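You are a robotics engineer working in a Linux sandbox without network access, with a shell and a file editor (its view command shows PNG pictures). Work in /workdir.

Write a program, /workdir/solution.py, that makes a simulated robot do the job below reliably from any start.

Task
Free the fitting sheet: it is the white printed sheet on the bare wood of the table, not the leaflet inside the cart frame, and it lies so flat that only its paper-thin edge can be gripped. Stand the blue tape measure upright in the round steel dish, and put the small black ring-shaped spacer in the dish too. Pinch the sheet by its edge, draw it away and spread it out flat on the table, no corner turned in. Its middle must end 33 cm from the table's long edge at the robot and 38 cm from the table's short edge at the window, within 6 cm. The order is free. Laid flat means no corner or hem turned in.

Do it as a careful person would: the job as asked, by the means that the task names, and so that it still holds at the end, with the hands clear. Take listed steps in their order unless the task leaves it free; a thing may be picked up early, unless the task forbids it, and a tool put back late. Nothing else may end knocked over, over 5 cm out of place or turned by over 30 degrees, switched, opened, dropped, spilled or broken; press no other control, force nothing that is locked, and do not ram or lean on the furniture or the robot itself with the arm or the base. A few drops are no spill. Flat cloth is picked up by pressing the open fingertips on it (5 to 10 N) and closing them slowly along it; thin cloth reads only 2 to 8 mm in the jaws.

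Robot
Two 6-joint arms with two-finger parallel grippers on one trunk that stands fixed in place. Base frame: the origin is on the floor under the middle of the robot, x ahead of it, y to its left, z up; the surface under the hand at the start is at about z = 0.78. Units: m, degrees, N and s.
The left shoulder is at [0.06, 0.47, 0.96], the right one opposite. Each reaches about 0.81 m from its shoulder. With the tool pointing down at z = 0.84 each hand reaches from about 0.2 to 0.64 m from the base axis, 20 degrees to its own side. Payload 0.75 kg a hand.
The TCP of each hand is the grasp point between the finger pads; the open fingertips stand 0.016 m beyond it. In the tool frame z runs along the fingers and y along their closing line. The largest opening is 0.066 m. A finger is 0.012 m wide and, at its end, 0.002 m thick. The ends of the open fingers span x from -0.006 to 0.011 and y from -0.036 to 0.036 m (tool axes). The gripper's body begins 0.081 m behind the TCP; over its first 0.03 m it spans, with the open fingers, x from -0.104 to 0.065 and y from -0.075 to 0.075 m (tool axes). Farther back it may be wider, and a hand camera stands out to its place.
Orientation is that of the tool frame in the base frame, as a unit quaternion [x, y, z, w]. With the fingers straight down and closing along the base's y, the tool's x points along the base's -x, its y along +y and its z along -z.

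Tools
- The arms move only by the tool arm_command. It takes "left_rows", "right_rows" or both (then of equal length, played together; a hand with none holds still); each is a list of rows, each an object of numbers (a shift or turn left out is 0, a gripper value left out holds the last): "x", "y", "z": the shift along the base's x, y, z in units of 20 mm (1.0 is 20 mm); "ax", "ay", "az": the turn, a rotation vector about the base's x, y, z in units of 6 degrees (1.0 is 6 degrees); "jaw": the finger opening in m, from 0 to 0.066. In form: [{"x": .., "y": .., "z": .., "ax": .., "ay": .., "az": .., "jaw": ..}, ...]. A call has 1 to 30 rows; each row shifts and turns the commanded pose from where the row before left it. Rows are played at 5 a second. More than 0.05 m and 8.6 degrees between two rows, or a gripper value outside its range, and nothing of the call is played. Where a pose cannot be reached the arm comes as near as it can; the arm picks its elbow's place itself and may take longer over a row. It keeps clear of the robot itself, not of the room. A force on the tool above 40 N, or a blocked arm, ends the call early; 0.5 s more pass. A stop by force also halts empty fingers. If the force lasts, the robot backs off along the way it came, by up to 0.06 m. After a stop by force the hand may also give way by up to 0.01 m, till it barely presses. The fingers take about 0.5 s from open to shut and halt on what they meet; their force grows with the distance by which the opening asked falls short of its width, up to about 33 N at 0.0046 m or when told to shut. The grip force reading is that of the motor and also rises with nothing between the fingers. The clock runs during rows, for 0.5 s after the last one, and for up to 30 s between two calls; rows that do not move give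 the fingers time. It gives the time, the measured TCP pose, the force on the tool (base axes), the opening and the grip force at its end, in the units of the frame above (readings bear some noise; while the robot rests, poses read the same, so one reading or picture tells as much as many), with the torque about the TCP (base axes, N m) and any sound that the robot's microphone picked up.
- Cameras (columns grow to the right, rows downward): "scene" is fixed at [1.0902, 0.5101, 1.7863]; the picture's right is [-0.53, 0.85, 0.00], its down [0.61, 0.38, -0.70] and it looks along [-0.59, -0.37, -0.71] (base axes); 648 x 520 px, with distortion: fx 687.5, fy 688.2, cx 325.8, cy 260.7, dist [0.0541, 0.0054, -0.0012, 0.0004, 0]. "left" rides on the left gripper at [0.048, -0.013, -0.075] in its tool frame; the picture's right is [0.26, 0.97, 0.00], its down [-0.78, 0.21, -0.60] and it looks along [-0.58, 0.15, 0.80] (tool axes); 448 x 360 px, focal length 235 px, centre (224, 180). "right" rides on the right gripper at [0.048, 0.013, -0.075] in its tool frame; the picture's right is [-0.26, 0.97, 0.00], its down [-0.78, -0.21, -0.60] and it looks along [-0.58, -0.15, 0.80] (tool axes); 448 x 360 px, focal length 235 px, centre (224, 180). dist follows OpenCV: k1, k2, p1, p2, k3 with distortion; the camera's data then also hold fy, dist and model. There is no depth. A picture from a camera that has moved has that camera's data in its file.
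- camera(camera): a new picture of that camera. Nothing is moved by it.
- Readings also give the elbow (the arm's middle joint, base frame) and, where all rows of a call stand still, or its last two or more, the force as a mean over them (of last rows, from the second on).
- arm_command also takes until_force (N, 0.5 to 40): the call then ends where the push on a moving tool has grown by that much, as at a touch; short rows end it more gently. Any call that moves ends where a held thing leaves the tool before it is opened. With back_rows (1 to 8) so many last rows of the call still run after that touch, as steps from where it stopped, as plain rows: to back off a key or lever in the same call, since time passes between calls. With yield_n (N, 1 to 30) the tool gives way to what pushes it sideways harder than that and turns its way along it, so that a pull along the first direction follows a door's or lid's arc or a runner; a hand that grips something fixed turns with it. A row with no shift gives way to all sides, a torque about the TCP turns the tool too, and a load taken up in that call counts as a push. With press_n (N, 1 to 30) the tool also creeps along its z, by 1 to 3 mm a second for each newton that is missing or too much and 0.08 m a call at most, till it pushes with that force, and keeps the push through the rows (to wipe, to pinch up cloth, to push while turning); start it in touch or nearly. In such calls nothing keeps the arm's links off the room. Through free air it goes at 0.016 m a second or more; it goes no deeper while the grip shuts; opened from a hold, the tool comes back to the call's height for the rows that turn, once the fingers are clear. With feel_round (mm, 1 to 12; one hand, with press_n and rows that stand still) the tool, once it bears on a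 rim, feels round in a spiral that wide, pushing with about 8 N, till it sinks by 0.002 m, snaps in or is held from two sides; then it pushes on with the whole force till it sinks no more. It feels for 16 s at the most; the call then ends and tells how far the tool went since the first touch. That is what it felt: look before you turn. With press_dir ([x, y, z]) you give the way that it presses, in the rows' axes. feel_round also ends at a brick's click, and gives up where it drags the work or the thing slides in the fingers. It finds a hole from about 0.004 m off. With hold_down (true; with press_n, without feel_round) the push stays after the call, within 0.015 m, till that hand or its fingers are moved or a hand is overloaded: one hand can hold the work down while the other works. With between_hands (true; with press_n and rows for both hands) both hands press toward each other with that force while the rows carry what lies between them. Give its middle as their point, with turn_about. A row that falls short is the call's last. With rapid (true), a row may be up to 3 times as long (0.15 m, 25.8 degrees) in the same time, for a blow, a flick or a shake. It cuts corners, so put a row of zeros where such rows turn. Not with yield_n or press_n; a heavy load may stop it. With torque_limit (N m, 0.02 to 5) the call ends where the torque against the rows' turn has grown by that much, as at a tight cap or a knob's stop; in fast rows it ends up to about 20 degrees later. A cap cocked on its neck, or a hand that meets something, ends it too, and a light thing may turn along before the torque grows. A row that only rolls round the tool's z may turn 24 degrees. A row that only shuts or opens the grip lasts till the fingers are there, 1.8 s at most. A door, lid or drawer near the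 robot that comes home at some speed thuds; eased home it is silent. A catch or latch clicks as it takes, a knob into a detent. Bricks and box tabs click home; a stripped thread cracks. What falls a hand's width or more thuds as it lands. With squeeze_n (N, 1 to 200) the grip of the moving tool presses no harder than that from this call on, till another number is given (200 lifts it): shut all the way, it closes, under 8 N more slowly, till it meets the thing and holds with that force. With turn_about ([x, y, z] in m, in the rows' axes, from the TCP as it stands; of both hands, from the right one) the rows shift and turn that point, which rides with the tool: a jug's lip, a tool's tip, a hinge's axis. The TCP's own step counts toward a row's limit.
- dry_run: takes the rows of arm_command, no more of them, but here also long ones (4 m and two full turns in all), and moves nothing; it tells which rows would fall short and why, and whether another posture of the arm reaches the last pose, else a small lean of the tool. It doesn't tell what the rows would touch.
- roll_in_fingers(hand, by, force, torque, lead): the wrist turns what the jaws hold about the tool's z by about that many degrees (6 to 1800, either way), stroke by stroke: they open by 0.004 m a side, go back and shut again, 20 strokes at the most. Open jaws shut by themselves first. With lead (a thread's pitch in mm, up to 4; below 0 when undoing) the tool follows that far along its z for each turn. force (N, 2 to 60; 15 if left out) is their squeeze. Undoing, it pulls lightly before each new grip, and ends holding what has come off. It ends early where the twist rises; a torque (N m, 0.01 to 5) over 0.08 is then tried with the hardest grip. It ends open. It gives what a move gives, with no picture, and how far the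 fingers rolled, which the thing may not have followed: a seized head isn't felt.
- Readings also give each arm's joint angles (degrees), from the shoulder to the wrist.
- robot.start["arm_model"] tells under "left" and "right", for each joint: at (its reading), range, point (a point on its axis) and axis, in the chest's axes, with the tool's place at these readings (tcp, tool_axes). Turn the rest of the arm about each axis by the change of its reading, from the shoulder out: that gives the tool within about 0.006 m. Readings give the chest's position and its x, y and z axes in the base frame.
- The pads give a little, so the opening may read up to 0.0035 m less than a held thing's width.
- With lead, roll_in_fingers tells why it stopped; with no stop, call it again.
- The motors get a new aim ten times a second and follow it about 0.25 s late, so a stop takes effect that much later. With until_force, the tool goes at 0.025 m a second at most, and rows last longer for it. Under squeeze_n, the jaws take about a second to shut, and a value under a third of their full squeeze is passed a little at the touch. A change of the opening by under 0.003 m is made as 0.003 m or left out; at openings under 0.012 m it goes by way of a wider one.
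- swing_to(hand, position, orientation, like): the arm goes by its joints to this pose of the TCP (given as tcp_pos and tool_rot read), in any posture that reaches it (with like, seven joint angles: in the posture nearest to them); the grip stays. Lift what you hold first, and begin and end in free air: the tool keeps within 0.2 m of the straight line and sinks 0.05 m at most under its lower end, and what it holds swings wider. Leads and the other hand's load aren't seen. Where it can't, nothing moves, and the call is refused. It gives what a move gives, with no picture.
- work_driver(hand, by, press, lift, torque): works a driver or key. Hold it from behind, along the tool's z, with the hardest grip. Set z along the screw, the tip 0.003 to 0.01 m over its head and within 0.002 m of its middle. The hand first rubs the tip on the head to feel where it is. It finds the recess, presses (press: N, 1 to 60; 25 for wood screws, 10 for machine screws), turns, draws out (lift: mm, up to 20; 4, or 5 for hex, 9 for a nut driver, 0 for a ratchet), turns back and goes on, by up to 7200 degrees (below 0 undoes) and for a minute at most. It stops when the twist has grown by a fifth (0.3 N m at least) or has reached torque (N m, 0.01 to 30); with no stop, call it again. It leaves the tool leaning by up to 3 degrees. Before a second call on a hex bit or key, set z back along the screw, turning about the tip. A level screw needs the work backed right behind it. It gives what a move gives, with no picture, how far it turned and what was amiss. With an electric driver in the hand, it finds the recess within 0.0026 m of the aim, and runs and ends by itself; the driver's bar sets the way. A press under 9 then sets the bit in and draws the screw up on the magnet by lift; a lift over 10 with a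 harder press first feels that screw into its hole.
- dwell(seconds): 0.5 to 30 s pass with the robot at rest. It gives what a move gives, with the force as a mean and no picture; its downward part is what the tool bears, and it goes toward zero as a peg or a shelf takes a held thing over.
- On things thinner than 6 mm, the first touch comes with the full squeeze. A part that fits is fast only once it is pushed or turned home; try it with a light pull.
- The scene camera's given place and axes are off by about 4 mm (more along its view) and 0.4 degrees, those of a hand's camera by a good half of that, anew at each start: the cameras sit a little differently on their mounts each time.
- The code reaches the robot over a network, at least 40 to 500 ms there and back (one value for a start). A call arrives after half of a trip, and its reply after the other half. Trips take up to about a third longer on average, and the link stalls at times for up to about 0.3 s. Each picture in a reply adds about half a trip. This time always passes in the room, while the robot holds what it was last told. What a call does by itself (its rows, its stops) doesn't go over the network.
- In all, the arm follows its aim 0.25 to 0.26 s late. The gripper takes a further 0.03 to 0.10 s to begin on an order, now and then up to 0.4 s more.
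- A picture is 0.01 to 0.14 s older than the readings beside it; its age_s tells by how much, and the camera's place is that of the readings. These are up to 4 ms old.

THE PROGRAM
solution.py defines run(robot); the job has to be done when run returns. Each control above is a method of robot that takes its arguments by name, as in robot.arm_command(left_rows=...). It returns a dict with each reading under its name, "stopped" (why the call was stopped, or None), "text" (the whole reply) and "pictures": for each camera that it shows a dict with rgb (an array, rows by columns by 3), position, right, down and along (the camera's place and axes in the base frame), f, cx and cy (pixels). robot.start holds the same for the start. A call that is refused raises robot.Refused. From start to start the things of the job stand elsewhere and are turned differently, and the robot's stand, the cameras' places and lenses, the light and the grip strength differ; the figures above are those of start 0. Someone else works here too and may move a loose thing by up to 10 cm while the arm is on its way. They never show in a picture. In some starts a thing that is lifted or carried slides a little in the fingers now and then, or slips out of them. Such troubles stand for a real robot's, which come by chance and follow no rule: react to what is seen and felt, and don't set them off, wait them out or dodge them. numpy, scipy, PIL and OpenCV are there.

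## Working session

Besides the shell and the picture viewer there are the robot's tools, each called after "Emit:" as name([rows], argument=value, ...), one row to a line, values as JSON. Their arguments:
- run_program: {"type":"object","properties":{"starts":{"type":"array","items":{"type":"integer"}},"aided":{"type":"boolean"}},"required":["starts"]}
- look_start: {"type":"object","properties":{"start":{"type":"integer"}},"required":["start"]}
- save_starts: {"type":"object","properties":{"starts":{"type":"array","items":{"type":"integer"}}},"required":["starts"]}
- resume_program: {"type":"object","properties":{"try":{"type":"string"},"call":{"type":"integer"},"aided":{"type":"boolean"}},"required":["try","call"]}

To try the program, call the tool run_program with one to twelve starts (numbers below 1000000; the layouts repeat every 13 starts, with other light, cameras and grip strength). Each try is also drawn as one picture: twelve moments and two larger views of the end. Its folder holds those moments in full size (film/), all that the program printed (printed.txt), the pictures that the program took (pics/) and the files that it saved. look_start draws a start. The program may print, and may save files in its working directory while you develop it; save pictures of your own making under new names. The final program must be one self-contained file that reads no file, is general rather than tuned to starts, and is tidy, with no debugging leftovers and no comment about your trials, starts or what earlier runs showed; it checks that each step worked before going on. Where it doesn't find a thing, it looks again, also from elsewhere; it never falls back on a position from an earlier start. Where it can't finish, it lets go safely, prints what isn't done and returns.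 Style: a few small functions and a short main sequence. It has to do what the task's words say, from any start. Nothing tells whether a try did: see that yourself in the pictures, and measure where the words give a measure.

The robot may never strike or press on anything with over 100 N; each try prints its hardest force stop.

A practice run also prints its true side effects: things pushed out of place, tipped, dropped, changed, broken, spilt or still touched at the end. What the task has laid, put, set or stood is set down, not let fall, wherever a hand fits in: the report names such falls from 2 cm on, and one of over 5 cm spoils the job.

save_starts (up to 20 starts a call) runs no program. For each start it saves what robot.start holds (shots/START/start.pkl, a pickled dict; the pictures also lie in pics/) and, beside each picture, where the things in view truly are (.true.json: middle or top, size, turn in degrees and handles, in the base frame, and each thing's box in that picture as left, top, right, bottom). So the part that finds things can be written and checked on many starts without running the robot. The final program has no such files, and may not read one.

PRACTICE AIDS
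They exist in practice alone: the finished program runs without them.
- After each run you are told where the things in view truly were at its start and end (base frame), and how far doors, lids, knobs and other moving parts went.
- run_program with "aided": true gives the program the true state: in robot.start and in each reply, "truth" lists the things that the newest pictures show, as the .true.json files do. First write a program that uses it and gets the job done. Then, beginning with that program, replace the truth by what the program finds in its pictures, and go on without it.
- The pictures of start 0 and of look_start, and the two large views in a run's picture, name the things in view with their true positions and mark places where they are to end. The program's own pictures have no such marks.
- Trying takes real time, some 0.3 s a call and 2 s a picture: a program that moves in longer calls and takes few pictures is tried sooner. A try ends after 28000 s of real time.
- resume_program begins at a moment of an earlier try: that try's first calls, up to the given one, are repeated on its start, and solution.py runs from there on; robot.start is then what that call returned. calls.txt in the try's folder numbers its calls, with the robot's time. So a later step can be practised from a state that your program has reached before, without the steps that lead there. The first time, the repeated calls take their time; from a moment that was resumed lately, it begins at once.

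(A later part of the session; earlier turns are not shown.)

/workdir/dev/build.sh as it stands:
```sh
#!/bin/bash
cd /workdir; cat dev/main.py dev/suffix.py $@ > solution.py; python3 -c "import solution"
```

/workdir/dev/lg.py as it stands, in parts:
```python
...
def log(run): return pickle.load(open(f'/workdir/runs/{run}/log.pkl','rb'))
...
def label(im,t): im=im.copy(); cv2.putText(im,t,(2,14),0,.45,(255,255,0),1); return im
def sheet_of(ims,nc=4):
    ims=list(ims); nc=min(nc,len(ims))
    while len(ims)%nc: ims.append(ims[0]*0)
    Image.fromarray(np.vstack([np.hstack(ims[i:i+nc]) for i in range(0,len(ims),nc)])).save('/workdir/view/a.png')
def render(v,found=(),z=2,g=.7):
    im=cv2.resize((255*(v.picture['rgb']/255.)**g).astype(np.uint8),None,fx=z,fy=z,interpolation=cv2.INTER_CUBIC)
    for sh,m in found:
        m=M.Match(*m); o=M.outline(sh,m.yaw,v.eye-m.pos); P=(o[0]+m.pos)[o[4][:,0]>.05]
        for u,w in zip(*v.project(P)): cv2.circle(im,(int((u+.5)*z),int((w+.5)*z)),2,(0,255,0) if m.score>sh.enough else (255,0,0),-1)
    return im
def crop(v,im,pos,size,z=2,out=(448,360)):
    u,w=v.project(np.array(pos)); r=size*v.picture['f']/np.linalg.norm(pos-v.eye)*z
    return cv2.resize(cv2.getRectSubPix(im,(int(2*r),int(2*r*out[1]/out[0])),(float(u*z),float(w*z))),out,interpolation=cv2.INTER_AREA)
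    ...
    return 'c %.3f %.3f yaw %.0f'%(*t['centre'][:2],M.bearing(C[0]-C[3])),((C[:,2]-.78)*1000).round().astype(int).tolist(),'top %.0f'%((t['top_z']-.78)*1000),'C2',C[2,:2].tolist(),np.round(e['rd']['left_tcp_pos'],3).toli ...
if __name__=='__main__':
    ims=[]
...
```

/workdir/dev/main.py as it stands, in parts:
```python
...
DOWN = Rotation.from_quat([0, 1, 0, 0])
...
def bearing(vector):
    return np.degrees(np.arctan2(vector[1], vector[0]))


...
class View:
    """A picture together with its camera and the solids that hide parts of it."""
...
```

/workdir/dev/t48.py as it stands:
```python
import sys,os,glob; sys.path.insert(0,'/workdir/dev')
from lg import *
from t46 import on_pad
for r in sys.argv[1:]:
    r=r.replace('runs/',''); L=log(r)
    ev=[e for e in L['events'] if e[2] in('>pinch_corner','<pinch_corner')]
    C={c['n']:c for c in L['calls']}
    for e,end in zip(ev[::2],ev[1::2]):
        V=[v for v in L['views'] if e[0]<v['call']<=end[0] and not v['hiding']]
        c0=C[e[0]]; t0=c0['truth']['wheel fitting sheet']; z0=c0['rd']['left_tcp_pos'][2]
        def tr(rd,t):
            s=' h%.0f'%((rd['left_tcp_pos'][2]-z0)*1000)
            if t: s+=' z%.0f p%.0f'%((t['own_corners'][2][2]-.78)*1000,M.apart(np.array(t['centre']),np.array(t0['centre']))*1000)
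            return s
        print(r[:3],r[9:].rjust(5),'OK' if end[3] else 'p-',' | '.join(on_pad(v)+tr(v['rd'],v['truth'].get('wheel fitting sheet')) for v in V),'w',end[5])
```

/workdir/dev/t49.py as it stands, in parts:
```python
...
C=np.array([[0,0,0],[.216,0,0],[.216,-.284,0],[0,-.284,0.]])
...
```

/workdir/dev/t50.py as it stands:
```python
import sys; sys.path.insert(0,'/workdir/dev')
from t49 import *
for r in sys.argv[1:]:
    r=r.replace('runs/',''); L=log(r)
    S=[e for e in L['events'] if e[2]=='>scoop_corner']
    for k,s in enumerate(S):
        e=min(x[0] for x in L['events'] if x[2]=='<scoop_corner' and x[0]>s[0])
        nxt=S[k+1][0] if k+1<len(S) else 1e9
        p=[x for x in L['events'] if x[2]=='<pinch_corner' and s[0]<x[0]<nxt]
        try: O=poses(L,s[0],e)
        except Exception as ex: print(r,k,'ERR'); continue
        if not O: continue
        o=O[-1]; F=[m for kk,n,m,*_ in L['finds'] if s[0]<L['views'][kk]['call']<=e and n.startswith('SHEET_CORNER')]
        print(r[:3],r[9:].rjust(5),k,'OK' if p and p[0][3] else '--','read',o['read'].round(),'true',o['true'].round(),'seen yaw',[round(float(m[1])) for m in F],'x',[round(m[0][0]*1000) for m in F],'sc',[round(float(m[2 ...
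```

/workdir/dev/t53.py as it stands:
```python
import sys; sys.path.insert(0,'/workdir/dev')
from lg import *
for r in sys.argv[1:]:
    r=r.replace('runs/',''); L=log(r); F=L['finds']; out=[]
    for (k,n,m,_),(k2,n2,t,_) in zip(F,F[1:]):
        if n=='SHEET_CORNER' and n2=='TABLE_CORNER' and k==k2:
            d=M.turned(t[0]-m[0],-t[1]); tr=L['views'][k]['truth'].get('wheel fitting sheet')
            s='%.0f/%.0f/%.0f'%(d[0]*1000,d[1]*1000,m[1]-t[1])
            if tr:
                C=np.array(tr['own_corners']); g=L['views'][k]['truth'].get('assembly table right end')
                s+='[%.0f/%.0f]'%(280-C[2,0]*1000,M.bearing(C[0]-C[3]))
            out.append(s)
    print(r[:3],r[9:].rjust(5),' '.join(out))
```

View /workdir/view/a.png

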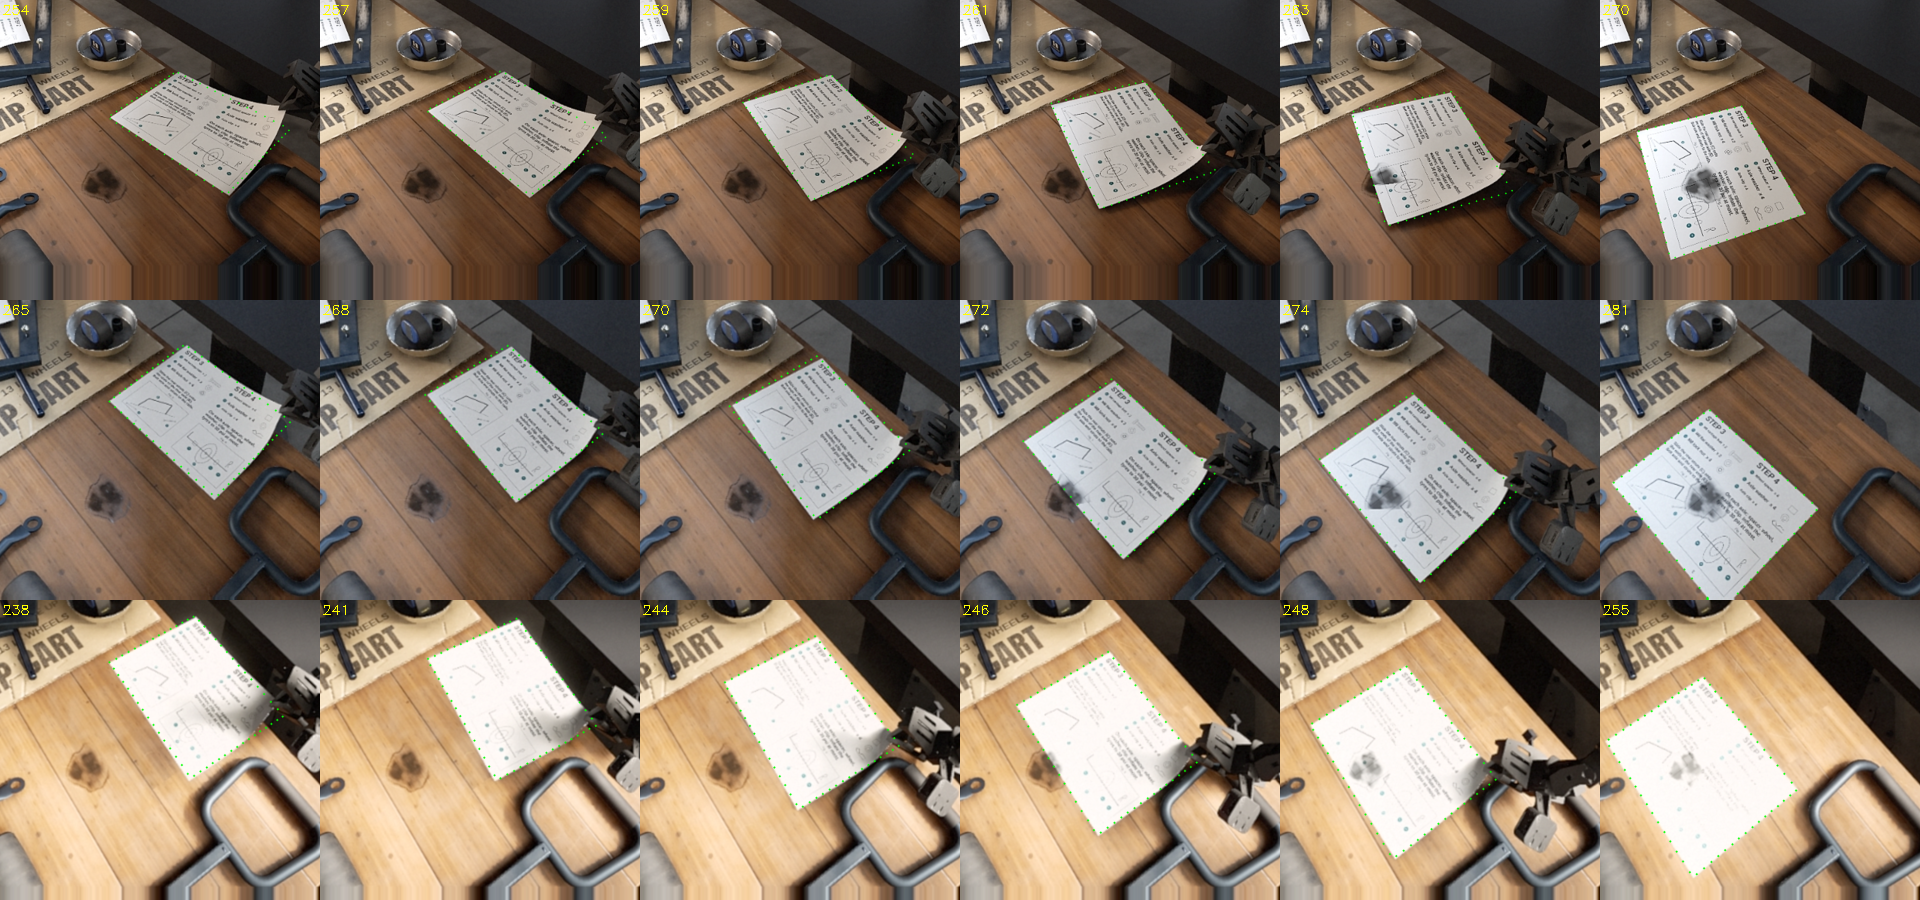

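Emit:
run_program(starts=[3030,3031,3032,3033,3034,3035,3036,3037,3038,3039,3040,3041])

```text
start 3030: the program ran to its end; ended at 293 s after 206 calls; force stops 0; side effects: none; picture: runs/107_start3030/film.png
truly, at the start (base frame, m): tape measure middle [0.402, 0.086, 0.814], turned -147.0 degrees; parts dish top [0.38, -0.14, 0.802], turned 90.0 degrees; wheel spacer middle [0.484, 0.159, 0.791], turned -96.0 degrees; wheel fitting sheet middle [0.415, 0.135, 0.78], its own corners [[0.533, 0.001, 0.78], [0.513, 0.284, 0.78], [0.297, 0.269, 0.78], [0.317, -0.014, 0.78]], 100% lying open; assembly table right end top [0.61, 0.14, 0.78], turned 90.0 degrees; steel parts dish middle [0.38, -0.14, 0.809], turned 90.0 degrees; lock nut middle [0.512, -0.218, 0.849], turned 90.0 degrees; tow handle middle [0.763, 0.4, 0.793], turned 90.0 degrees
truly, at the end (base frame, m): tape measure middle [0.389, -0.149, 0.836], turned -93.0 degrees; parts dish top [0.38, -0.14, 0.802], turned 90.0 degrees; wheel fitting sheet middle [0.571, 0.141, 0.78], its own corners [[0.678, -0.002, 0.78], [0.68, 0.282, 0.78], [0.464, 0.284, 0.78], [0.462, 0.0, 0.78]], 100% lying open; assembly table right end top [0.61, 0.14, 0.78], turned 90.0 degrees; steel parts dish middle [0.38, -0.14, 0.809], turned 90.0 degrees; lock nut middle [0.512, -0.218, 0.849], turned 90.0 degrees

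start 3031: the program ran to its end; ended at 311 s after 289 calls; force stops 0; side effects: none; picture: runs/107_start3031/film.png
truly, at the start (base frame, m): tape measure middle [0.375, 0.137, 0.814], turned -13.0 degrees; parts dish top [0.38, -0.14, 0.802], turned 90.0 degrees; wheel spacer middle [0.517, 0.082, 0.791], turned 149.0 degrees; wheel fitting sheet middle [0.415, 0.135, 0.78], its own corners [[0.533, 0.001, 0.78], [0.513, 0.284, 0.78], [0.297, 0.269, 0.78], [0.317, -0.014, 0.78]], 100% lying open; assembly table right end top [0.61, 0.14, 0.78], turned 90.0 degrees; steel parts dish middle [0.38, -0.14, 0.809], turned 90.0 degrees; lock nut middle [0.513, -0.218, 0.849], turned 90.0 degrees
truly, at the end (base frame, m): tape measure middle [0.401, -0.134, 0.836], turned -84.0 degrees; wheel spacer middle [0.348, -0.141, 0.813], turned 76.0 degrees; wheel fitting sheet middle [0.573, 0.16, 0.78], its own corners [[0.682, 0.019, 0.78], [0.68, 0.303, 0.78], [0.464, 0.301, 0.78], [0.466, 0.017, 0.78]], 100% lying open; assembly table right end top [0.61, 0.14, 0.78], turned 90.0 degrees; steel parts dish middle [0.38, -0.14, 0.809], turned 90.0 degrees; lock nut middle [0.513, -0.218, 0.849], turned 90.0 degrees

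start 3032: the program ran to its end; ended at 513 s after 323 calls; force stops 0; side effects: none; picture: runs/107_start3032/film.png
truly, at the start (base frame, m): tape measure middle [0.367, 0.205, 0.814], turned 169.0 degrees; parts dish top [0.38, -0.19, 0.802], turned 90.0 degrees; wheel spacer middle [0.479, 0.034, 0.791], turned 86.0 degrees; wheel fitting sheet middle [0.415, 0.085, 0.78], its own corners [[0.533, -0.049, 0.78], [0.513, 0.234, 0.78], [0.297, 0.219, 0.78], [0.317, -0.064, 0.78]], 100% lying open; assembly table right end top [0.61, 0.09, 0.78], turned 90.0 degrees; steel parts dish middle [0.38, -0.19, 0.809], turned 90.0 degrees; lock nut middle [0.512, -0.268, 0.849], turned 90.0 degrees
truly, at the end (base frame, m): tape measure middle [0.394, -0.184, 0.836], turned 92.0 degrees; parts dish top [0.38, -0.189, 0.802], turned 91.0 degrees; wheel spacer middle [0.346, -0.181, 0.813], turned 36.0 degrees; wheel fitting sheet middle [0.569, 0.096, 0.78], its own corners [[0.681, -0.043, 0.78], [0.673, 0.241, 0.78], [0.457, 0.235, 0.78], [0.465, -0.049, 0.78]], 100% lying open; assembly table right end top [0.61, 0.09, 0.78], turned 90.0 degrees; steel parts dish middle [0.38, -0.189, 0.809], turned 91.0 degrees; lock nut middle [0.512, -0.268, 0.849], turned 90.0 degrees

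start 3033: the program ran to its end; ended at 363 s after 306 calls; force stops 0; side effects: none; picture: runs/107_start3033/film.png
truly, at the start (base frame, m): tape measure middle [0.485, 0.204, 0.814], turned 78.0 degrees; parts dish top [0.38, -0.09, 0.802], turned 90.0 degrees; wheel spacer middle [0.473, 0.061, 0.791], turned 145.0 degrees; wheel fitting sheet middle [0.415, 0.185, 0.78], its own corners [[0.533, 0.051, 0.78], [0.513, 0.334, 0.78], [0.297, 0.319, 0.78], [0.317, 0.036, 0.78]], 100% lying open; assembly table right end top [0.61, 0.19, 0.78], turned 90.0 degrees; steel parts dish middle [0.38, -0.09, 0.809], turned 90.0 degrees; lock nut middle [0.512, -0.168, 0.849], turned 90.0 degrees; tow handle middle [0.763, 0.45, 0.793], turned 90.0 degrees
truly, at the end (base frame, m): tape measure middle [0.392, -0.081, 0.836], turned 92.0 degrees; parts dish top [0.379, -0.09, 0.802], turned 90.0 degrees; wheel spacer middle [0.342, -0.088, 0.813], turned 84.0 degrees; wheel fitting sheet middle [0.573, 0.195, 0.78], its own corners [[0.677, 0.05, 0.78], [0.685, 0.334, 0.78], [0.469, 0.34, 0.78], [0.461, 0.056, 0.78]], 100% lying open; assembly table right end top [0.61, 0.19, 0.78], turned 90.0 degrees; steel parts dish middle [0.379, -0.09, 0.809], turned 90.0 degrees; lock nut middle [0.512, -0.168, 0.849], turned 90.0 degrees

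start 3034: the program ran to its end; ended at 308 s after 234 calls; force stops 0; side effects: none; picture: runs/107_start3034/film.png
truly, at the start (base frame, m): tape measure middle [0.333, 0.233, 0.814], turned 15.0 degrees; parts dish top [0.38, -0.14, 0.802], turned 90.0 degrees; wheel spacer middle [0.479, 0.004, 0.791], turned -67.0 degrees; wheel fitting sheet middle [0.415, 0.135, 0.78], its own corners [[0.533, 0.001, 0.78], [0.513, 0.284, 0.78], [0.297, 0.269, 0.78], [0.317, -0.014, 0.78]], 100% lying open; assembly table right end top [0.61, 0.14, 0.78], turned 90.0 degrees; steel parts dish middle [0.38, -0.14, 0.809], turned 90.0 degrees; lock nut middle [0.512, -0.218, 0.849], turned 90.0 degrees
truly, at the end (base frame, m): tape measure middle [0.393, -0.13, 0.836], turned -92.0 degrees; parts dish top [0.38, -0.139, 0.802], turned 91.0 degrees; wheel fitting sheet middle [0.579, 0.15, 0.78], its own corners [[0.691, 0.012, 0.78], [0.682, 0.296, 0.78], [0.466, 0.289, 0.78], [0.475, 0.005, 0.78]], 100% lying open; assembly table right end top [0.61, 0.14, 0.78], turned 90.0 degrees; steel parts dish middle [0.38, -0.139, 0.809], turned 91.0 degrees; lock nut middle [0.512, -0.218, 0.849], turned 90.0 degrees

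start 3035: the program ran to its end; ended at 317 s after 229 calls; force stops 0; side effects: none; picture: runs/107_start3035/film.png
truly, at the start (base frame, m): tape measure middle [0.367, 0.173, 0.814], turned 39.0 degrees; parts dish top [0.38, -0.14, 0.802], turned 90.0 degrees; wheel spacer middle [0.377, 0.079, 0.791], turned 33.0 degrees; wheel fitting sheet middle [0.415, 0.135, 0.78], its own corners [[0.533, 0.001, 0.78], [0.513, 0.284, 0.78], [0.297, 0.269, 0.78], [0.317, -0.014, 0.78]], 100% lying open; assembly table right end top [0.61, 0.14, 0.78], turned 90.0 degrees; steel parts dish middle [0.38, -0.14, 0.809], turned 90.0 degrees; lock nut middle [0.513, -0.218, 0.849], turned 90.0 degrees
truly, at the end (base frame, m): tape measure middle [0.389, -0.142, 0.836], turned -90.0 degrees; parts dish top [0.38, -0.14, 0.802], turned 90.0 degrees; wheel spacer middle [0.344, -0.134, 0.813], turned -21.0 degrees; wheel fitting sheet middle [0.575, 0.147, 0.78], its own corners [[0.685, 0.007, 0.78], [0.681, 0.291, 0.78], [0.465, 0.287, 0.78], [0.469, 0.004, 0.78]], 100% lying open; assembly table right end top [0.61, 0.14, 0.78], turned 90.0 degrees; steel parts dish middle [0.38, -0.14, 0.809], turned 90.0 degrees; lock nut middle [0.513, -0.218, 0.849], turned 90.0 degrees

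start 3036: the program ran to its end; ended at 732 s after 547 calls; force stops 0; side effects: none; picture: runs/107_start3036/film.png
truly, at the start (base frame, m): tape measure middle [0.456, 0.156, 0.814], turned 43.0 degrees; parts dish top [0.38, -0.14, 0.802], turned 90.0 degrees; wheel spacer middle [0.474, 0.057, 0.791], turned -69.0 degrees; wheel fitting sheet middle [0.415, 0.135, 0.78], its own corners [[0.533, 0.001, 0.78], [0.513, 0.284, 0.78], [0.297, 0.269, 0.78], [0.317, -0.014, 0.78]], 100% lying open; assembly table right end top [0.61, 0.14, 0.78], turned 90.0 degrees; steel parts dish middle [0.38, -0.14, 0.809], turned 90.0 degrees; lock nut middle [0.512, -0.218, 0.849], turned 90.0 degrees; tow handle middle [0.763, 0.4, 0.793], turned 90.0 degrees
truly, at the end (base frame, m): tape measure middle [0.389, -0.134, 0.836], turned -94.0 degrees; parts dish top [0.378, -0.145, 0.802], turned 86.0 degrees; wheel spacer middle [0.334, -0.147, 0.813], turned -124.0 degrees; wheel fitting sheet middle [0.573, 0.145, 0.78], its own corners [[0.68, 0.002, 0.78], [0.682, 0.286, 0.78], [0.466, 0.288, 0.78], [0.464, 0.004, 0.78]], 100% lying open; assembly table right end top [0.61, 0.14, 0.78], turned 90.0 degrees; steel parts dish middle [0.378, -0.145, 0.809], turned 86.0 degrees; lock nut middle [0.512, -0.218, 0.849], turned 90.0 degrees

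start 3037: the program ran to its end; ended at 314 s after 236 calls; force stops 0; side effects: none; picture: runs/107_start3037/film.png
truly, at the start (base frame, m): tape measure middle [0.332, 0.044, 0.814], turned -81.0 degrees; parts dish top [0.38, -0.19, 0.802], turned 90.0 degrees; wheel spacer middle [0.429, 0.102, 0.791], turned 131.0 degrees; wheel fitting sheet middle [0.415, 0.085, 0.78], its own corners [[0.533, -0.049, 0.78], [0.513, 0.234, 0.78], [0.297, 0.219, 0.78], [0.317, -0.064, 0.78]], 100% lying open; assembly table right end top [0.61, 0.09, 0.78], turned 90.0 degrees; steel parts dish middle [0.38, -0.19, 0.809], turned 90.0 degrees; lock nut middle [0.512, -0.268, 0.849], turned 90.0 degrees
truly, at the end (base frame, m): tape measure middle [0.399, -0.188, 0.836], turned -91.0 degrees; parts dish top [0.38, -0.19, 0.802], turned 90.0 degrees; wheel spacer middle [0.352, -0.188, 0.813], turned 65.0 degrees; wheel fitting sheet middle [0.566, 0.099, 0.78], its own corners [[0.671, -0.045, 0.78], [0.676, 0.239, 0.78], [0.46, 0.242, 0.78], [0.455, -0.041, 0.78]], 100% lying open; assembly table right end top [0.61, 0.09, 0.78], turned 90.0 degrees; steel parts dish middle [0.38, -0.19, 0.809], turned 90.0 degrees; lock nut middle [0.512, -0.268, 0.849], turned 90.0 degrees

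start 3038: the program ran to its end; ended at 876 s after 574 calls; force stops 0; side effects: tape measure tipped; picture: runs/107_start3038/film.png
truly, at the start (base frame, m): tape measure middle [0.349, 0.247, 0.814], turned -165.0 degrees; parts dish top [0.38, -0.14, 0.802], turned 90.0 degrees; wheel spacer middle [0.364, 0.129, 0.791], turned -128.0 degrees; wheel fitting sheet middle [0.415, 0.135, 0.78], its own corners [[0.533, 0.001, 0.78], [0.513, 0.284, 0.78], [0.297, 0.269, 0.78], [0.317, -0.014, 0.78]], 100% lying open; assembly table right end top [0.61, 0.14, 0.78], turned 90.0 degrees; steel parts dish middle [0.38, -0.14, 0.809], turned 90.0 degrees; lock nut middle [0.513, -0.218, 0.849], turned 90.0 degrees; lock nut middle [0.333, -0.542, 0.849], turned 90.0 degrees
truly, at the end (base frame, m): tape measure middle [0.396, -0.139, 0.835], turned -92.0 degrees; wheel spacer middle [0.347, -0.12, 0.813], turned 165.0 degrees; wheel fitting sheet middle [0.345, 0.153, 0.782], its own corners [[0.46, 0.017, 0.78], [0.446, 0.3, 0.782], [0.239, 0.284, 0.814], [0.244, 0.006, 0.781]], 100% lying open; assembly table right end top [0.61, 0.14, 0.78], turned 90.0 degrees; steel parts dish middle [0.381, -0.139, 0.809], turned 92.0 degrees; lock nut middle [0.513, -0.218, 0.849], turned 90.0 degrees; lock nut middle [0.333, -0.542, 0.849], turned 90.0 degrees
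Not done: the sheet is not seen flat at its place.

start 3039: the program ran to its end; ended at 330 s after 276 calls; force stops 0; side effects: none; picture: runs/107_start3039/film.png
truly, at the start (base frame, m): tape measure middle [0.307, 0.281, 0.814], turned 45.0 degrees; parts dish top [0.38, -0.09, 0.802], turned 90.0 degrees; wheel spacer middle [0.513, 0.054, 0.791], turned 73.0 degrees; wheel fitting sheet middle [0.415, 0.185, 0.78], its own corners [[0.533, 0.051, 0.78], [0.513, 0.334, 0.78], [0.297, 0.319, 0.78], [0.317, 0.036, 0.78]], 100% lying open; assembly table right end top [0.61, 0.19, 0.78], turned 90.0 degrees; steel parts dish middle [0.38, -0.09, 0.809], turned 90.0 degrees; tow handle middle [0.763, 0.45, 0.793], turned 90.0 degrees; lock nut middle [0.512, -0.168, 0.849], turned 90.0 degrees; rubber mallet middle [0.9, 0.295, 0.809], turned -177.0 degrees
truly, at the end (base frame, m): tape measure middle [0.398, -0.087, 0.836], turned -87.0 degrees; wheel spacer middle [0.351, -0.084, 0.813], turned 0.0 degrees; wheel fitting sheet middle [0.572, 0.196, 0.78], its own corners [[0.678, 0.053, 0.78], [0.681, 0.337, 0.78], [0.465, 0.339, 0.78], [0.462, 0.055, 0.78]], 100% lying open; assembly table right end top [0.61, 0.19, 0.78], turned 90.0 degrees; steel parts dish middle [0.38, -0.09, 0.809], turned 90.0 degrees; lock nut middle [0.512, -0.168, 0.849], turned 90.0 degrees

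start 3040: the program ran to its end; ended at 229 s after 203 calls; force stops 0; side effects: tape measure tipped; picture: runs/107_start3040/film.png
truly, at the start (base frame, m): tape measure middle [0.435, 0.221, 0.814], turned 177.0 degrees; parts dish top [0.38, -0.14, 0.802], turned 90.0 degrees; wheel spacer middle [0.332, 0.072, 0.791], turned 63.0 degrees; wheel fitting sheet middle [0.415, 0.135, 0.78], its own corners [[0.533, 0.001, 0.78], [0.513, 0.284, 0.78], [0.297, 0.269, 0.78], [0.317, -0.014, 0.78]], 100% lying open; assembly table right end top [0.61, 0.14, 0.78], turned 90.0 degrees; steel parts dish middle [0.38, -0.14, 0.809], turned 90.0 degrees; lock nut middle [0.512, -0.218, 0.849], turned 90.0 degrees
truly, at the end (base frame, m): tape measure middle [0.458, 0.167, 0.796], turned 168.0 degrees; parts dish top [0.38, -0.14, 0.802], turned 90.0 degrees; wheel spacer middle [0.348, -0.131, 0.813], turned -1.0 degrees; wheel fitting sheet middle [0.415, 0.135, 0.78], its own corners [[0.533, 0.001, 0.78], [0.513, 0.284, 0.78], [0.298, 0.269, 0.78], [0.318, -0.014, 0.78]], 100% lying open; assembly table right end top [0.61, 0.14, 0.78], turned 90.0 degrees; steel parts dish middle [0.38, -0.14, 0.809], turned 90.0 degrees; lock nut middle [0.512, -0.218, 0.849], turned 90.0 degrees; lock nut middle [0.333, -0.542, 0.849], turned 90.0 degrees
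Not done: the tape measure is not seen standing in the dish.
Not done: the sheet is not seen flat at its place.

start 3041: the program ran to its end; ended at 281 s after 261 calls; force stops 0; side effects: none; picture: runs/107_start3041/film.png
truly, at the start (base frame, m): tape measure middle [0.423, 0.082, 0.814], turned -57.0 degrees; parts dish top [0.38, -0.14, 0.802], turned 90.0 degrees; wheel spacer middle [0.459, 0.16, 0.791], turned 158.0 degrees; wheel fitting sheet middle [0.415, 0.135, 0.78], its own corners [[0.533, 0.001, 0.78], [0.513, 0.284, 0.78], [0.297, 0.269, 0.78], [0.317, -0.014, 0.78]], 100% lying open; assembly table right end top [0.61, 0.14, 0.78], turned 90.0 degrees; steel parts dish middle [0.38, -0.14, 0.809], turned 90.0 degrees; lock nut middle [0.512, -0.218, 0.849], turned 90.0 degrees; tow handle middle [0.763, 0.4, 0.793], turned 90.0 degrees
truly, at the end (base frame, m): tape measure middle [0.396, -0.13, 0.836], turned -84.0 degrees; wheel spacer middle [0.341, -0.135, 0.813], turned 84.0 degrees; wheel fitting sheet middle [0.576, 0.145, 0.78], its own corners [[0.684, 0.003, 0.78], [0.684, 0.287, 0.78], [0.468, 0.287, 0.78], [0.468, 0.003, 0.78]], 100% lying open; assembly table right end top [0.61, 0.14, 0.78], turned 90.0 degrees; steel parts dish middle [0.38, -0.139, 0.809], turned 91.0 degrees; lock nut middle [0.512, -0.218, 0.849], turned 90.0 degrees
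```

View /workdir/runs/107_start3038/film.png

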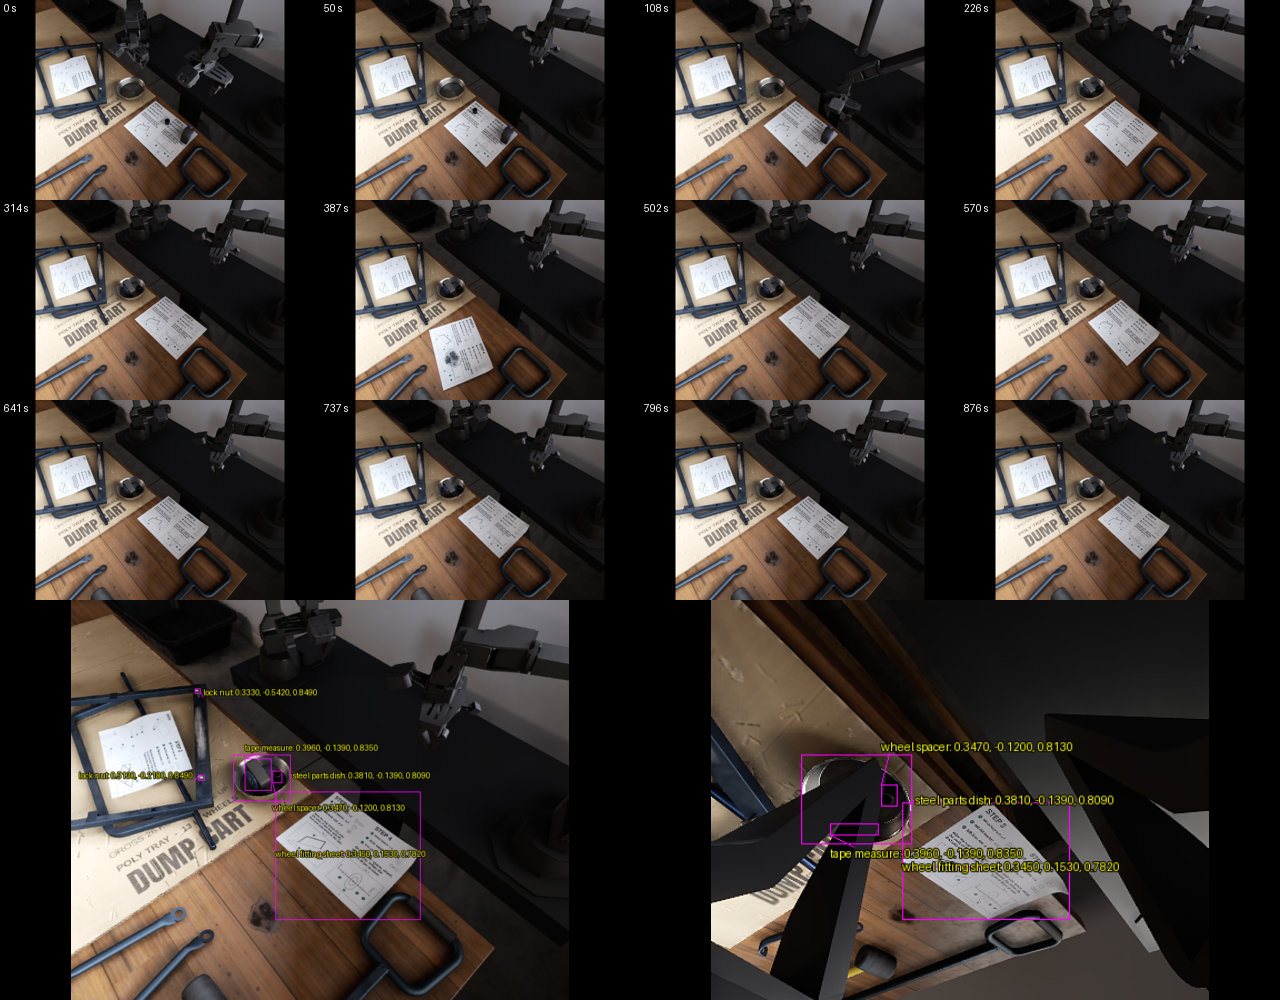

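```bash
cd /workdir && cp dev/main.py dev/main_107.py && dev/build.sh
```

```text
(no output)
```

Emit:
run_program(starts=[3038,3040,3036], aided=true)

```text
start 3038: the program ran to its end; ended at 533 s after 379 calls; force stops 0; side effects: none; picture: runs/108_start3038/film.png
truly, at the start (base frame, m): tape measure middle [0.349, 0.247, 0.814], turned -165.0 degrees; parts dish top [0.38, -0.14, 0.802], turned 90.0 degrees; wheel spacer middle [0.364, 0.129, 0.791], turned -128.0 degrees; wheel fitting sheet middle [0.415, 0.135, 0.78], its own corners [[0.533, 0.001, 0.78], [0.513, 0.284, 0.78], [0.297, 0.269, 0.78], [0.317, -0.014, 0.78]], 100% lying open; assembly table right end top [0.61, 0.14, 0.78], turned 90.0 degrees; steel parts dish middle [0.38, -0.14, 0.809], turned 90.0 degrees; lock nut middle [0.513, -0.218, 0.849], turned 90.0 degrees; lock nut middle [0.333, -0.542, 0.849], turned 90.0 degrees
truly, at the end (base frame, m): tape measure middle [0.394, -0.138, 0.836], turned 88.0 degrees; wheel spacer middle [0.346, -0.131, 0.813], turned 156.0 degrees; wheel fitting sheet middle [0.572, 0.153, 0.78], its own corners [[0.679, 0.011, 0.78], [0.681, 0.295, 0.78], [0.465, 0.296, 0.78], [0.463, 0.012, 0.78]], 100% lying open; assembly table right end top [0.61, 0.14, 0.78], turned 90.0 degrees; steel parts dish middle [0.38, -0.14, 0.809], turned 90.0 degrees; lock nut middle [0.513, -0.218, 0.849], turned 90.0 degrees; lock nut middle [0.333, -0.542, 0.849], turned 90.0 degrees
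dri+ hov+ gra+ set+ pas hov+ gra+ set+ put+ see+ sto dri+ hov+ gra+ set+ pas hov+ gra+ set+ put+ see+ sto see+ see+ sur+ sli sur+ sli sur+ sli sur+ bri+ sco+ pin+ dra sur+ sli sur+ sli sur+ sli sur+ bri+ sco+ pin+ dra lie+ stops 0

start 3040: the program ran to its end; ended at 288 s after 262 calls; force stops 0; side effects: none; picture: runs/108_start3040/film.png
truly, at the start (base frame, m): tape measure middle [0.435, 0.221, 0.814], turned 177.0 degrees; parts dish top [0.38, -0.14, 0.802], turned 90.0 degrees; wheel spacer middle [0.332, 0.072, 0.791], turned 63.0 degrees; wheel fitting sheet middle [0.415, 0.135, 0.78], its own corners [[0.533, 0.001, 0.78], [0.513, 0.284, 0.78], [0.297, 0.269, 0.78], [0.317, -0.014, 0.78]], 100% lying open; assembly table right end top [0.61, 0.14, 0.78], turned 90.0 degrees; steel parts dish middle [0.38, -0.14, 0.809], turned 90.0 degrees; lock nut middle [0.512, -0.218, 0.849], turned 90.0 degrees
truly, at the end (base frame, m): tape measure middle [0.406, -0.134, 0.836], turned 92.0 degrees; wheel spacer middle [0.349, -0.13, 0.813], turned -1.0 degrees; wheel fitting sheet middle [0.577, 0.164, 0.78], its own corners [[0.691, 0.026, 0.78], [0.68, 0.31, 0.78], [0.464, 0.301, 0.78], [0.475, 0.018, 0.78]], 100% lying open; assembly table right end top [0.61, 0.14, 0.78], turned 90.0 degrees; steel parts dish middle [0.38, -0.14, 0.809], turned 90.0 degrees; lock nut middle [0.512, -0.218, 0.849], turned 90.0 degrees; lock nut middle [0.333, -0.542, 0.849], turned 90.0 degrees
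dri+ hov+ gra+ set+ put+ see+ sto dri+ hov+ gra+ set+ pas hov+ gra+ put- hov+ gra+ set+ put+ see+ sto see+ see+ sur+ sli sur+ bri+ sco+ pin+ dra lie+ stops 1

start 3036: the program ran to its end; ended at 263 s after 222 calls; force stops 0; side effects: none; picture: runs/108_start3036/film.png
truly, at the start (base frame, m): tape measure middle [0.456, 0.156, 0.814], turned 43.0 degrees; parts dish top [0.38, -0.14, 0.802], turned 90.0 degrees; wheel spacer middle [0.474, 0.057, 0.791], turned -69.0 degrees; wheel fitting sheet middle [0.415, 0.135, 0.78], its own corners [[0.533, 0.001, 0.78], [0.513, 0.284, 0.78], [0.297, 0.269, 0.78], [0.317, -0.014, 0.78]], 100% lying open; assembly table right end top [0.61, 0.14, 0.78], turned 90.0 degrees; steel parts dish middle [0.38, -0.14, 0.809], turned 90.0 degrees; lock nut middle [0.512, -0.218, 0.849], turned 90.0 degrees; tow handle middle [0.763, 0.4, 0.793], turned 90.0 degrees
truly, at the end (base frame, m): tape measure middle [0.387, -0.137, 0.836], turned -93.0 degrees; parts dish top [0.38, -0.142, 0.802], turned 88.0 degrees; wheel spacer middle [0.341, -0.143, 0.813], turned -121.0 degrees; wheel fitting sheet middle [0.571, 0.145, 0.78], its own corners [[0.677, 0.001, 0.78], [0.682, 0.285, 0.78], [0.466, 0.289, 0.78], [0.461, 0.005, 0.78]], 100% lying open; assembly table right end top [0.61, 0.14, 0.78], turned 90.0 degrees; steel parts dish middle [0.38, -0.142, 0.809], turned 88.0 degrees; lock nut middle [0.512, -0.218, 0.849], turned 90.0 degrees
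dri+ hov+ gra+ set+ put+ see+ sto dri+ hov+ gra+ set+ pas hov+ gra+ set+ put+ see+ sto see+ see+ sur+ sli sur+ bri+ sco+ pin+ dra lie+ stops 0
```

```bash
cd /workdir && python3 dev/t48.py 108_start3038 108_start3036 108_start3040; python3 dev/t53.py 108_start3038; python3 dev/t50.py 108_start3038; cat > dev/t59.py <<'E'
import sys; sys.path.insert(0,'/workdir/dev')
from lg import *
for r in sys.argv[1:]:
    L=log(r); print(r)
    for c in L['calls']:
        if {'pinch_corner','draw_sheet','let_sheet_go'}&set(c['by']) and c['k']=='arm_command':
            t=c['truth']['wheel fitting sheet']; C=np.array(t['own_corners']); rd=c['rd']
            a=(M.Rotation.from_quat(rd['left_tool_rot'])*M.DOWN.inv()).as_euler('ZYX',degrees=True)*[1,-1,1]
            print(c['n'],[b for b in c['by'] if b in('pinch_corner','draw_sheet','let_sheet_go')][0][:4],(np.array(rd['left_tcp_pos'])*1000).round().astype(int).tolist(),a.round().astype(int).tolist(),rd['left_grip_width'],rd['left_grasp_force'],'c',t['centre'][:2],'yaw %.0f'%M.bearing(C[0]-C[3]),(C[2]*1000).round().astype(int).tolist(),((C[:,2]-.78)*1000).round().astype(int).tolist())
E
python3 dev/t59.py 108_start3038 108_start3036
```

```text
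108  3038 OK 45:(3,-16) h14 z27 p0 w 0.0013
108  3038 OK 44:(1,-20) h14 z28 p0 w 0.0017
108  3036 OK 45:(2,-17) h11 z21 p1 w 0.0014
108  3040 OK 44:(4,-16) h12 z25 p1 w 0.0014
108  3038 -14/250/4[-17/4] 45/242/6[42/4] -21/243/3[-24/2] 40/239/4[38/3] -209/208/-22[-214/-20] 13/226/-5[10/-7] -40/226/-5[-42/-5] 34/236/1[33/1]
108  3038 0 OK read [ 23. -12. -41.] true [ 21. -12. -41.] seen yaw [1, 1, 1, 2] x [232, 231, 231, 232] sc [0.92, 0.92, 0.91, 0.89]
108  3038 1 OK read [ 21. -12. -40.] true [ 21. -12. -41.] seen yaw [-1, -1, -1, -1] x [236, 234, 234, 235] sc [0.91, 0.92, 0.91, 0.9]
108_start3038
241 pinc [250, 252, 792] [23, -13, -39] 0.0657 0.0 c [0.356, 0.146] yaw 4 [238, 280, 778] [0, 0, -2, 0]
242 pinc [251, 253, 796] [23, -13, -39] 0.0657 0.1 c [0.356, 0.146] yaw 4 [238, 280, 782] [0, 0, 2, 0]
243 pinc [254, 253, 797] [23, -12, -40] 0.0657 0.0 c [0.356, 0.146] yaw 4 [238, 280, 785] [0, 0, 5, 0]
244 pinc [257, 251, 799] [23, -12, -41] 0.0657 0.0 c [0.356, 0.146] yaw 4 [239, 279, 789] [0, 0, 9, 0]
245 pinc [256, 252, 808] [23, -12, -40] 0.0452 0.0 c [0.356, 0.146] yaw 4 [242, 277, 807] [0, 0, 27, 0]
247 pinc [257, 254, 824] [23, -12, -41] 0.0284 0.0 c [0.36, 0.14] yaw 3 [251, 268, 821] [0, 0, 41, 0]
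248 pinc [260, 256, 834] [23, -12, -40] 0.0135 0.0 c [0.36, 0.139] yaw 3 [258, 263, 837] [0, 1, 57, 0]
249 pinc [260, 256, 838] [23, -12, -41] 0.0013 32.8 c [0.362, 0.137] yaw 3 [261, 260, 844] [0, 1, 64, 0]
251 draw [284, 269, 836] [20, -11, -47] 0.0013 33.1 c [0.372, 0.138] yaw -5 [286, 274, 842] [0, 2, 62, 0]
252 draw [282, 271, 828] [20, -12, -46] 0.0013 32.7 c [0.372, 0.138] yaw -4 [285, 276, 834] [0, 1, 54, 0]
254 draw [331, 276, 828] [24, -12, -46] 0.0013 33.3 c [0.398, 0.134] yaw -15 [336, 282, 834] [0, 3, 54, 0]
256 draw [382, 279, 828] [31, -12, -46] 0.0013 32.4 c [0.451, 0.139] yaw -15 [386, 287, 834] [0, 9, 54, 0]
258 draw [436, 284, 825] [40, -12, -46] 0.0013 32.5 c [0.503, 0.141] yaw -16 [442, 293, 829] [0, 5, 49, 0]
260 draw [490, 288, 828] [48, -12, -46] 0.0013 33.4 c [0.547, 0.141] yaw -21 [498, 299, 829] [0, 5, 49, 0]
261 let_ [490, 287, 827] [48, -12, -46] 0.0455 0.1 c [0.547, 0.141] yaw -20 [494, 311, 780] [0, 0, 0, 0]
262 let_ [465, 310, 832] [48, -13, -45] 0.0455 0.0 c [0.547, 0.141] yaw -20 [494, 311, 780] [0, 0, 0, 0]
263 let_ [465, 311, 842] [48, -12, -46] 0.0455 0.1 c [0.547, 0.141] yaw -20 [494, 311, 780] [0, 0, 0, 0]
350 pinc [252, 253, 791] [22, -13, -39] 0.0657 0.0 c [0.353, 0.144] yaw 2 [241, 283, 779] [0, 0, -1, -1]
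351 pinc [255, 252, 795] [21, -12, -40] 0.0657 0.1 c [0.353, 0.144] yaw 2 [241, 283, 785] [0, 0, 5, -1]
352 pinc [259, 251, 798] [22, -12, -40] 0.0657 0.0 c [0.353, 0.144] yaw 2 [241, 282, 789] [0, 0, 9, -1]
353 pinc [258, 250, 800] [21, -12, -41] 0.0657 0.2 c [0.353, 0.144] yaw 2 [242, 282, 792] [0, 0, 12, -1]
354 pinc [257, 251, 807] [21, -12, -41] 0.0449 0.0 c [0.353, 0.144] yaw 2 [245, 279, 808] [0, 0, 28, -1]
356 pinc [258, 254, 822] [20, -12, -40] 0.0277 0.1 c [0.355, 0.139] yaw 2 [251, 270, 823] [0, 1, 43, 0]
357 pinc [259, 254, 834] [21, -13, -40] 0.0139 0.0 c [0.356, 0.139] yaw 2 [258, 264, 839] [0, 1, 59, 0]
358 pinc [261, 255, 837] [20, -12, -41] 0.0017 32.8 c [0.355, 0.138] yaw 1 [262, 261, 846] [0, 3, 66, 0]
360 draw [285, 265, 836] [19, -11, -47] 0.0017 32.7 c [0.372, 0.138] yaw -6 [286, 273, 845] [0, 11, 65, -1]
361 draw [284, 267, 829] [19, -12, -46] 0.0017 33.1 c [0.372, 0.139] yaw -6 [285, 275, 837] [0, 5, 57, 0]
363 draw [331, 272, 827] [23, -12, -46] 0.0017 32.8 c [0.423, 0.147] yaw -4 [332, 280, 836] [0, 11, 56, 0]
365 draw [379, 273, 828] [27, -12, -46] 0.0017 33.0 c [0.48, 0.156] yaw 0 [379, 281, 838] [0, 10, 58, 0]
367 draw [428, 274, 827] [27, -12, -46] 0.0017 32.7 c [0.528, 0.155] yaw -1 [428, 282, 837] [0, 10, 57, 0]
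369 draw [475, 273, 827] [26, -12, -46] 0.0017 33.8 c [0.573, 0.153] yaw -1 [475, 280, 837] [0, 10, 57, 0]
370 let_ [474, 273, 826] [26, -12, -46] 0.0455 0.1 c [0.572, 0.153] yaw -0 [471, 291, 814] [0, 0, 34, 0]
371 let_ [462, 304, 830] [27, -13, -45] 0.0455 0.1 c [0.572, 0.153] yaw -0 [465, 296, 780] [0, 0, 0, 0]
372 let_ [458, 304, 840] [26, -12, -46] 0.0455 0.1 c [0.572, 0.153] yaw -0 [465, 296, 780] [0, 0, 0, 0]
108_start3036
193 pinc [247, 260, 787] [18, -13, -40] 0.0661 0.1 c [0.354, 0.141] yaw 2 [243, 280, 779] [0, 0, -1, -1]
194 pinc [249, 260, 790] [18, -12, -40] 0.0661 0.1 c [0.354, 0.141] yaw 2 [243, 280, 779] [0, 0, -1, -1]
195 pinc [253, 260, 793] [18, -12, -40] 0.0661 0.0 c [0.355, 0.141] yaw 1 [243, 280, 784] [0, 0, 4, -1]
196 pinc [252, 259, 793] [18, -11, -41] 0.0661 0.1 c [0.355, 0.141] yaw 1 [243, 280, 785] [0, 0, 5, -1]
197 pinc [251, 259, 799] [18, -12, -40] 0.0451 0.0 c [0.355, 0.141] yaw 2 [246, 278, 801] [0, 0, 21, -1]
199 pinc [252, 260, 815] [17, -12, -40] 0.028 0.0 c [0.355, 0.14] yaw 1 [251, 272, 820] [0, 0, 40, 0]
200 pinc [255, 261, 826] [18, -12, -40] 0.0136 0.1 c [0.356, 0.139] yaw 1 [258, 267, 836] [0, 1, 56, 0]
201 pinc [258, 262, 831] [17, -12, -40] 0.0014 20.2 c [0.352, 0.137] yaw -1 [262, 264, 845] [0, 3, 65, 0]
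203 draw [280, 265, 833] [19, -11, -47] 0.0014 20.8 c [0.375, 0.137] yaw -5 [287, 269, 848] [0, 10, 68, 0]
204 draw [281, 266, 830] [19, -11, -46] 0.0014 21.0 c [0.376, 0.137] yaw -4 [287, 269, 844] [0, 7, 64, 0]
206 draw [329, 268, 827] [21, -12, -46] 0.0014 20.9 c [0.427, 0.141] yaw -3 [335, 272, 841] [0, 9, 61, 0]
208 draw [374, 266, 828] [25, -12, -46] 0.0014 20.5 c [0.478, 0.144] yaw 0 [379, 269, 842] [0, 9, 62, 0]
210 draw [424, 267, 826] [25, -12, -46] 0.0014 20.6 c [0.527, 0.145] yaw -0 [428, 271, 841] [0, 8, 61, 0]
212 draw [473, 267, 828] [24, -12, -46] 0.0014 20.9 c [0.571, 0.144] yaw -2 [476, 272, 843] [0, 8, 63, 0]
213 let_ [474, 268, 828] [24, -12, -46] 0.0444 0.0 c [0.571, 0.144] yaw -1 [474, 282, 820] [0, 0, 40, 0]
214 let_ [461, 300, 831] [24, -13, -46] 0.0444 0.1 c [0.571, 0.145] yaw -1 [466, 289, 780] [0, 0, 0, 0]
215 let_ [461, 300, 843] [24, -12, -46] 0.0444 0.0 c [0.571, 0.145] yaw -1 [466, 289, 780] [0, 0, 0, 0]
```

```bash
cd /workdir && cat > dev/pics.py <<'E'
import sys,glob,json,os; sys.path.insert(0,'/workdir/dev')
from lg import *
def load(f):
    p=json.load(open(f[:-3]+'json')); p['rgb']=np.array(Image.open(f).convert('RGB')); return M.View(p)
def files(r): return sorted(glob.glob(f'/workdir/runs/{r}/pics/*.png'))
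if __name__=='__main__':
    if len(sys.argv)==2:
        print(' '.join(os.path.basename(f)[:5].replace('_','') for f in files(sys.argv[1])))
    else:
        ims=[]
        for a in sys.argv[2:]:
            r,sel=a.split(':')
            for n in sel.split(','):
                f=[f for f in files(r) if os.path.basename(f).startswith('%03d_'%int(n))][0]; v=load(f); im=render(v,g=.65)
                im=crop(v,im,np.array([.42,.05,.78]),.3,out=(336,270)) if 'scene' in f else cv2.resize(im,(336,270),interpolation=cv2.INTER_AREA)
                ims.append(label(im,r[-4:]+' '+n))
        sheet_of(ims,int(sys.argv[1]))
E
python3 dev/pics.py 107_start3038; python3 dev/pics.py 107_start3040; python3 dev/pics.py 107_start3036; grep -v -E "arm_command$|camera$" runs/107_start3040/calls.txt runs/107_start3038/calls.txt runs/107_start3036/calls.txt| cut -c1-170
```

```text
000l 000r 000s 004s 005s 006s 007s 012r 013s 015s 016s 017s 023l 026l 028l 048s 049s 050s 056r 059r 061r 065s 072s 092r 097r 098s 100s 101s 106l 109l 112l 137s 138s 143r 147r 150r 154s 160s 165s 173r 178r 182r 202r 204r 206r 208s 212l 227s 231l 246s 250l 264s 268l 283l 289l 294l 296l 302l 306s 309s 311s 313s 315s 322s 323s 327l 341s 345l 360l 365s 366s 369l 384l 389s 390s 394l 409l 414s 415s 419l 431s 435l 451s 455l 469l 475s 476s 479l 491s 495l 508s 512l 526l 532s 533s 536l 550s 554l 567s 571l 585l 590s 591s 595l 609l 614s
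000l 000r 000s 004s 005s 006s 007s 011r 012s 014s 015s 016s 024r 028r 032r 035r 039s 048s 069r 074r 075s 077s 078s 084l 091l 094l 096l 110s 111s 117l 121s 126l 136l 139s 147l 150s 156l 161s 169l 172s 179l 183s 188l 193s 198l 205l 209s 214l 218r 221r 223r 228s
000l 000r 000s 004s 005s 006s 007s 011r 012s 014s 015s 016s 022r 029r 031r 033r 037s 044s 062r 068r 069s 071s 072s 078l 084l 087l 091l 116s 117s 122r 129r 132r 135r 138s 143s 163r 165r 167r 169s 173l 188s 192l 209l 213l 216l 219l 224l 228s 231s 233s 235s 237s 244s 245s 249l 264s 268l 281s 285l 299s 303l 318l 322l 325l 327l 335l 339s 342s 344s 346s 348s 355s 356s 360l 374s 378l 391s 395l 409s 413l 429l 433l 437l 440l 445l 449s 452s 454s 456s 458s 465s 466s 470l 486s 490l 503s 507l 520s 524l 538l 544l 548l 554l 562l 566s 569s 571s 573s 575s 582s 583s 584s 585s 586s
runs/107_start3038/calls.txt:252 342.9 s dry_run
runs/107_start3038/calls.txt:258 347.6 s dry_run
runs/107_start3036/calls.txt:184 223.5 s dry_run
runs/107_start3036/calls.txt:188 225.9 s dry_run
runs/107_start3036/calls.txt:287 376.1 s dry_run
runs/107_start3036/calls.txt:291 378.4 s dry_run
runs/107_start3036/calls.txt:393 530.8 s dry_run
runs/107_start3036/calls.txt:397 533.3 s dry_run
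runs/107_start3036/calls.txt:501 687.6 s dry_run
runs/107_start3036/calls.txt:507 691.5 s dry_run
```

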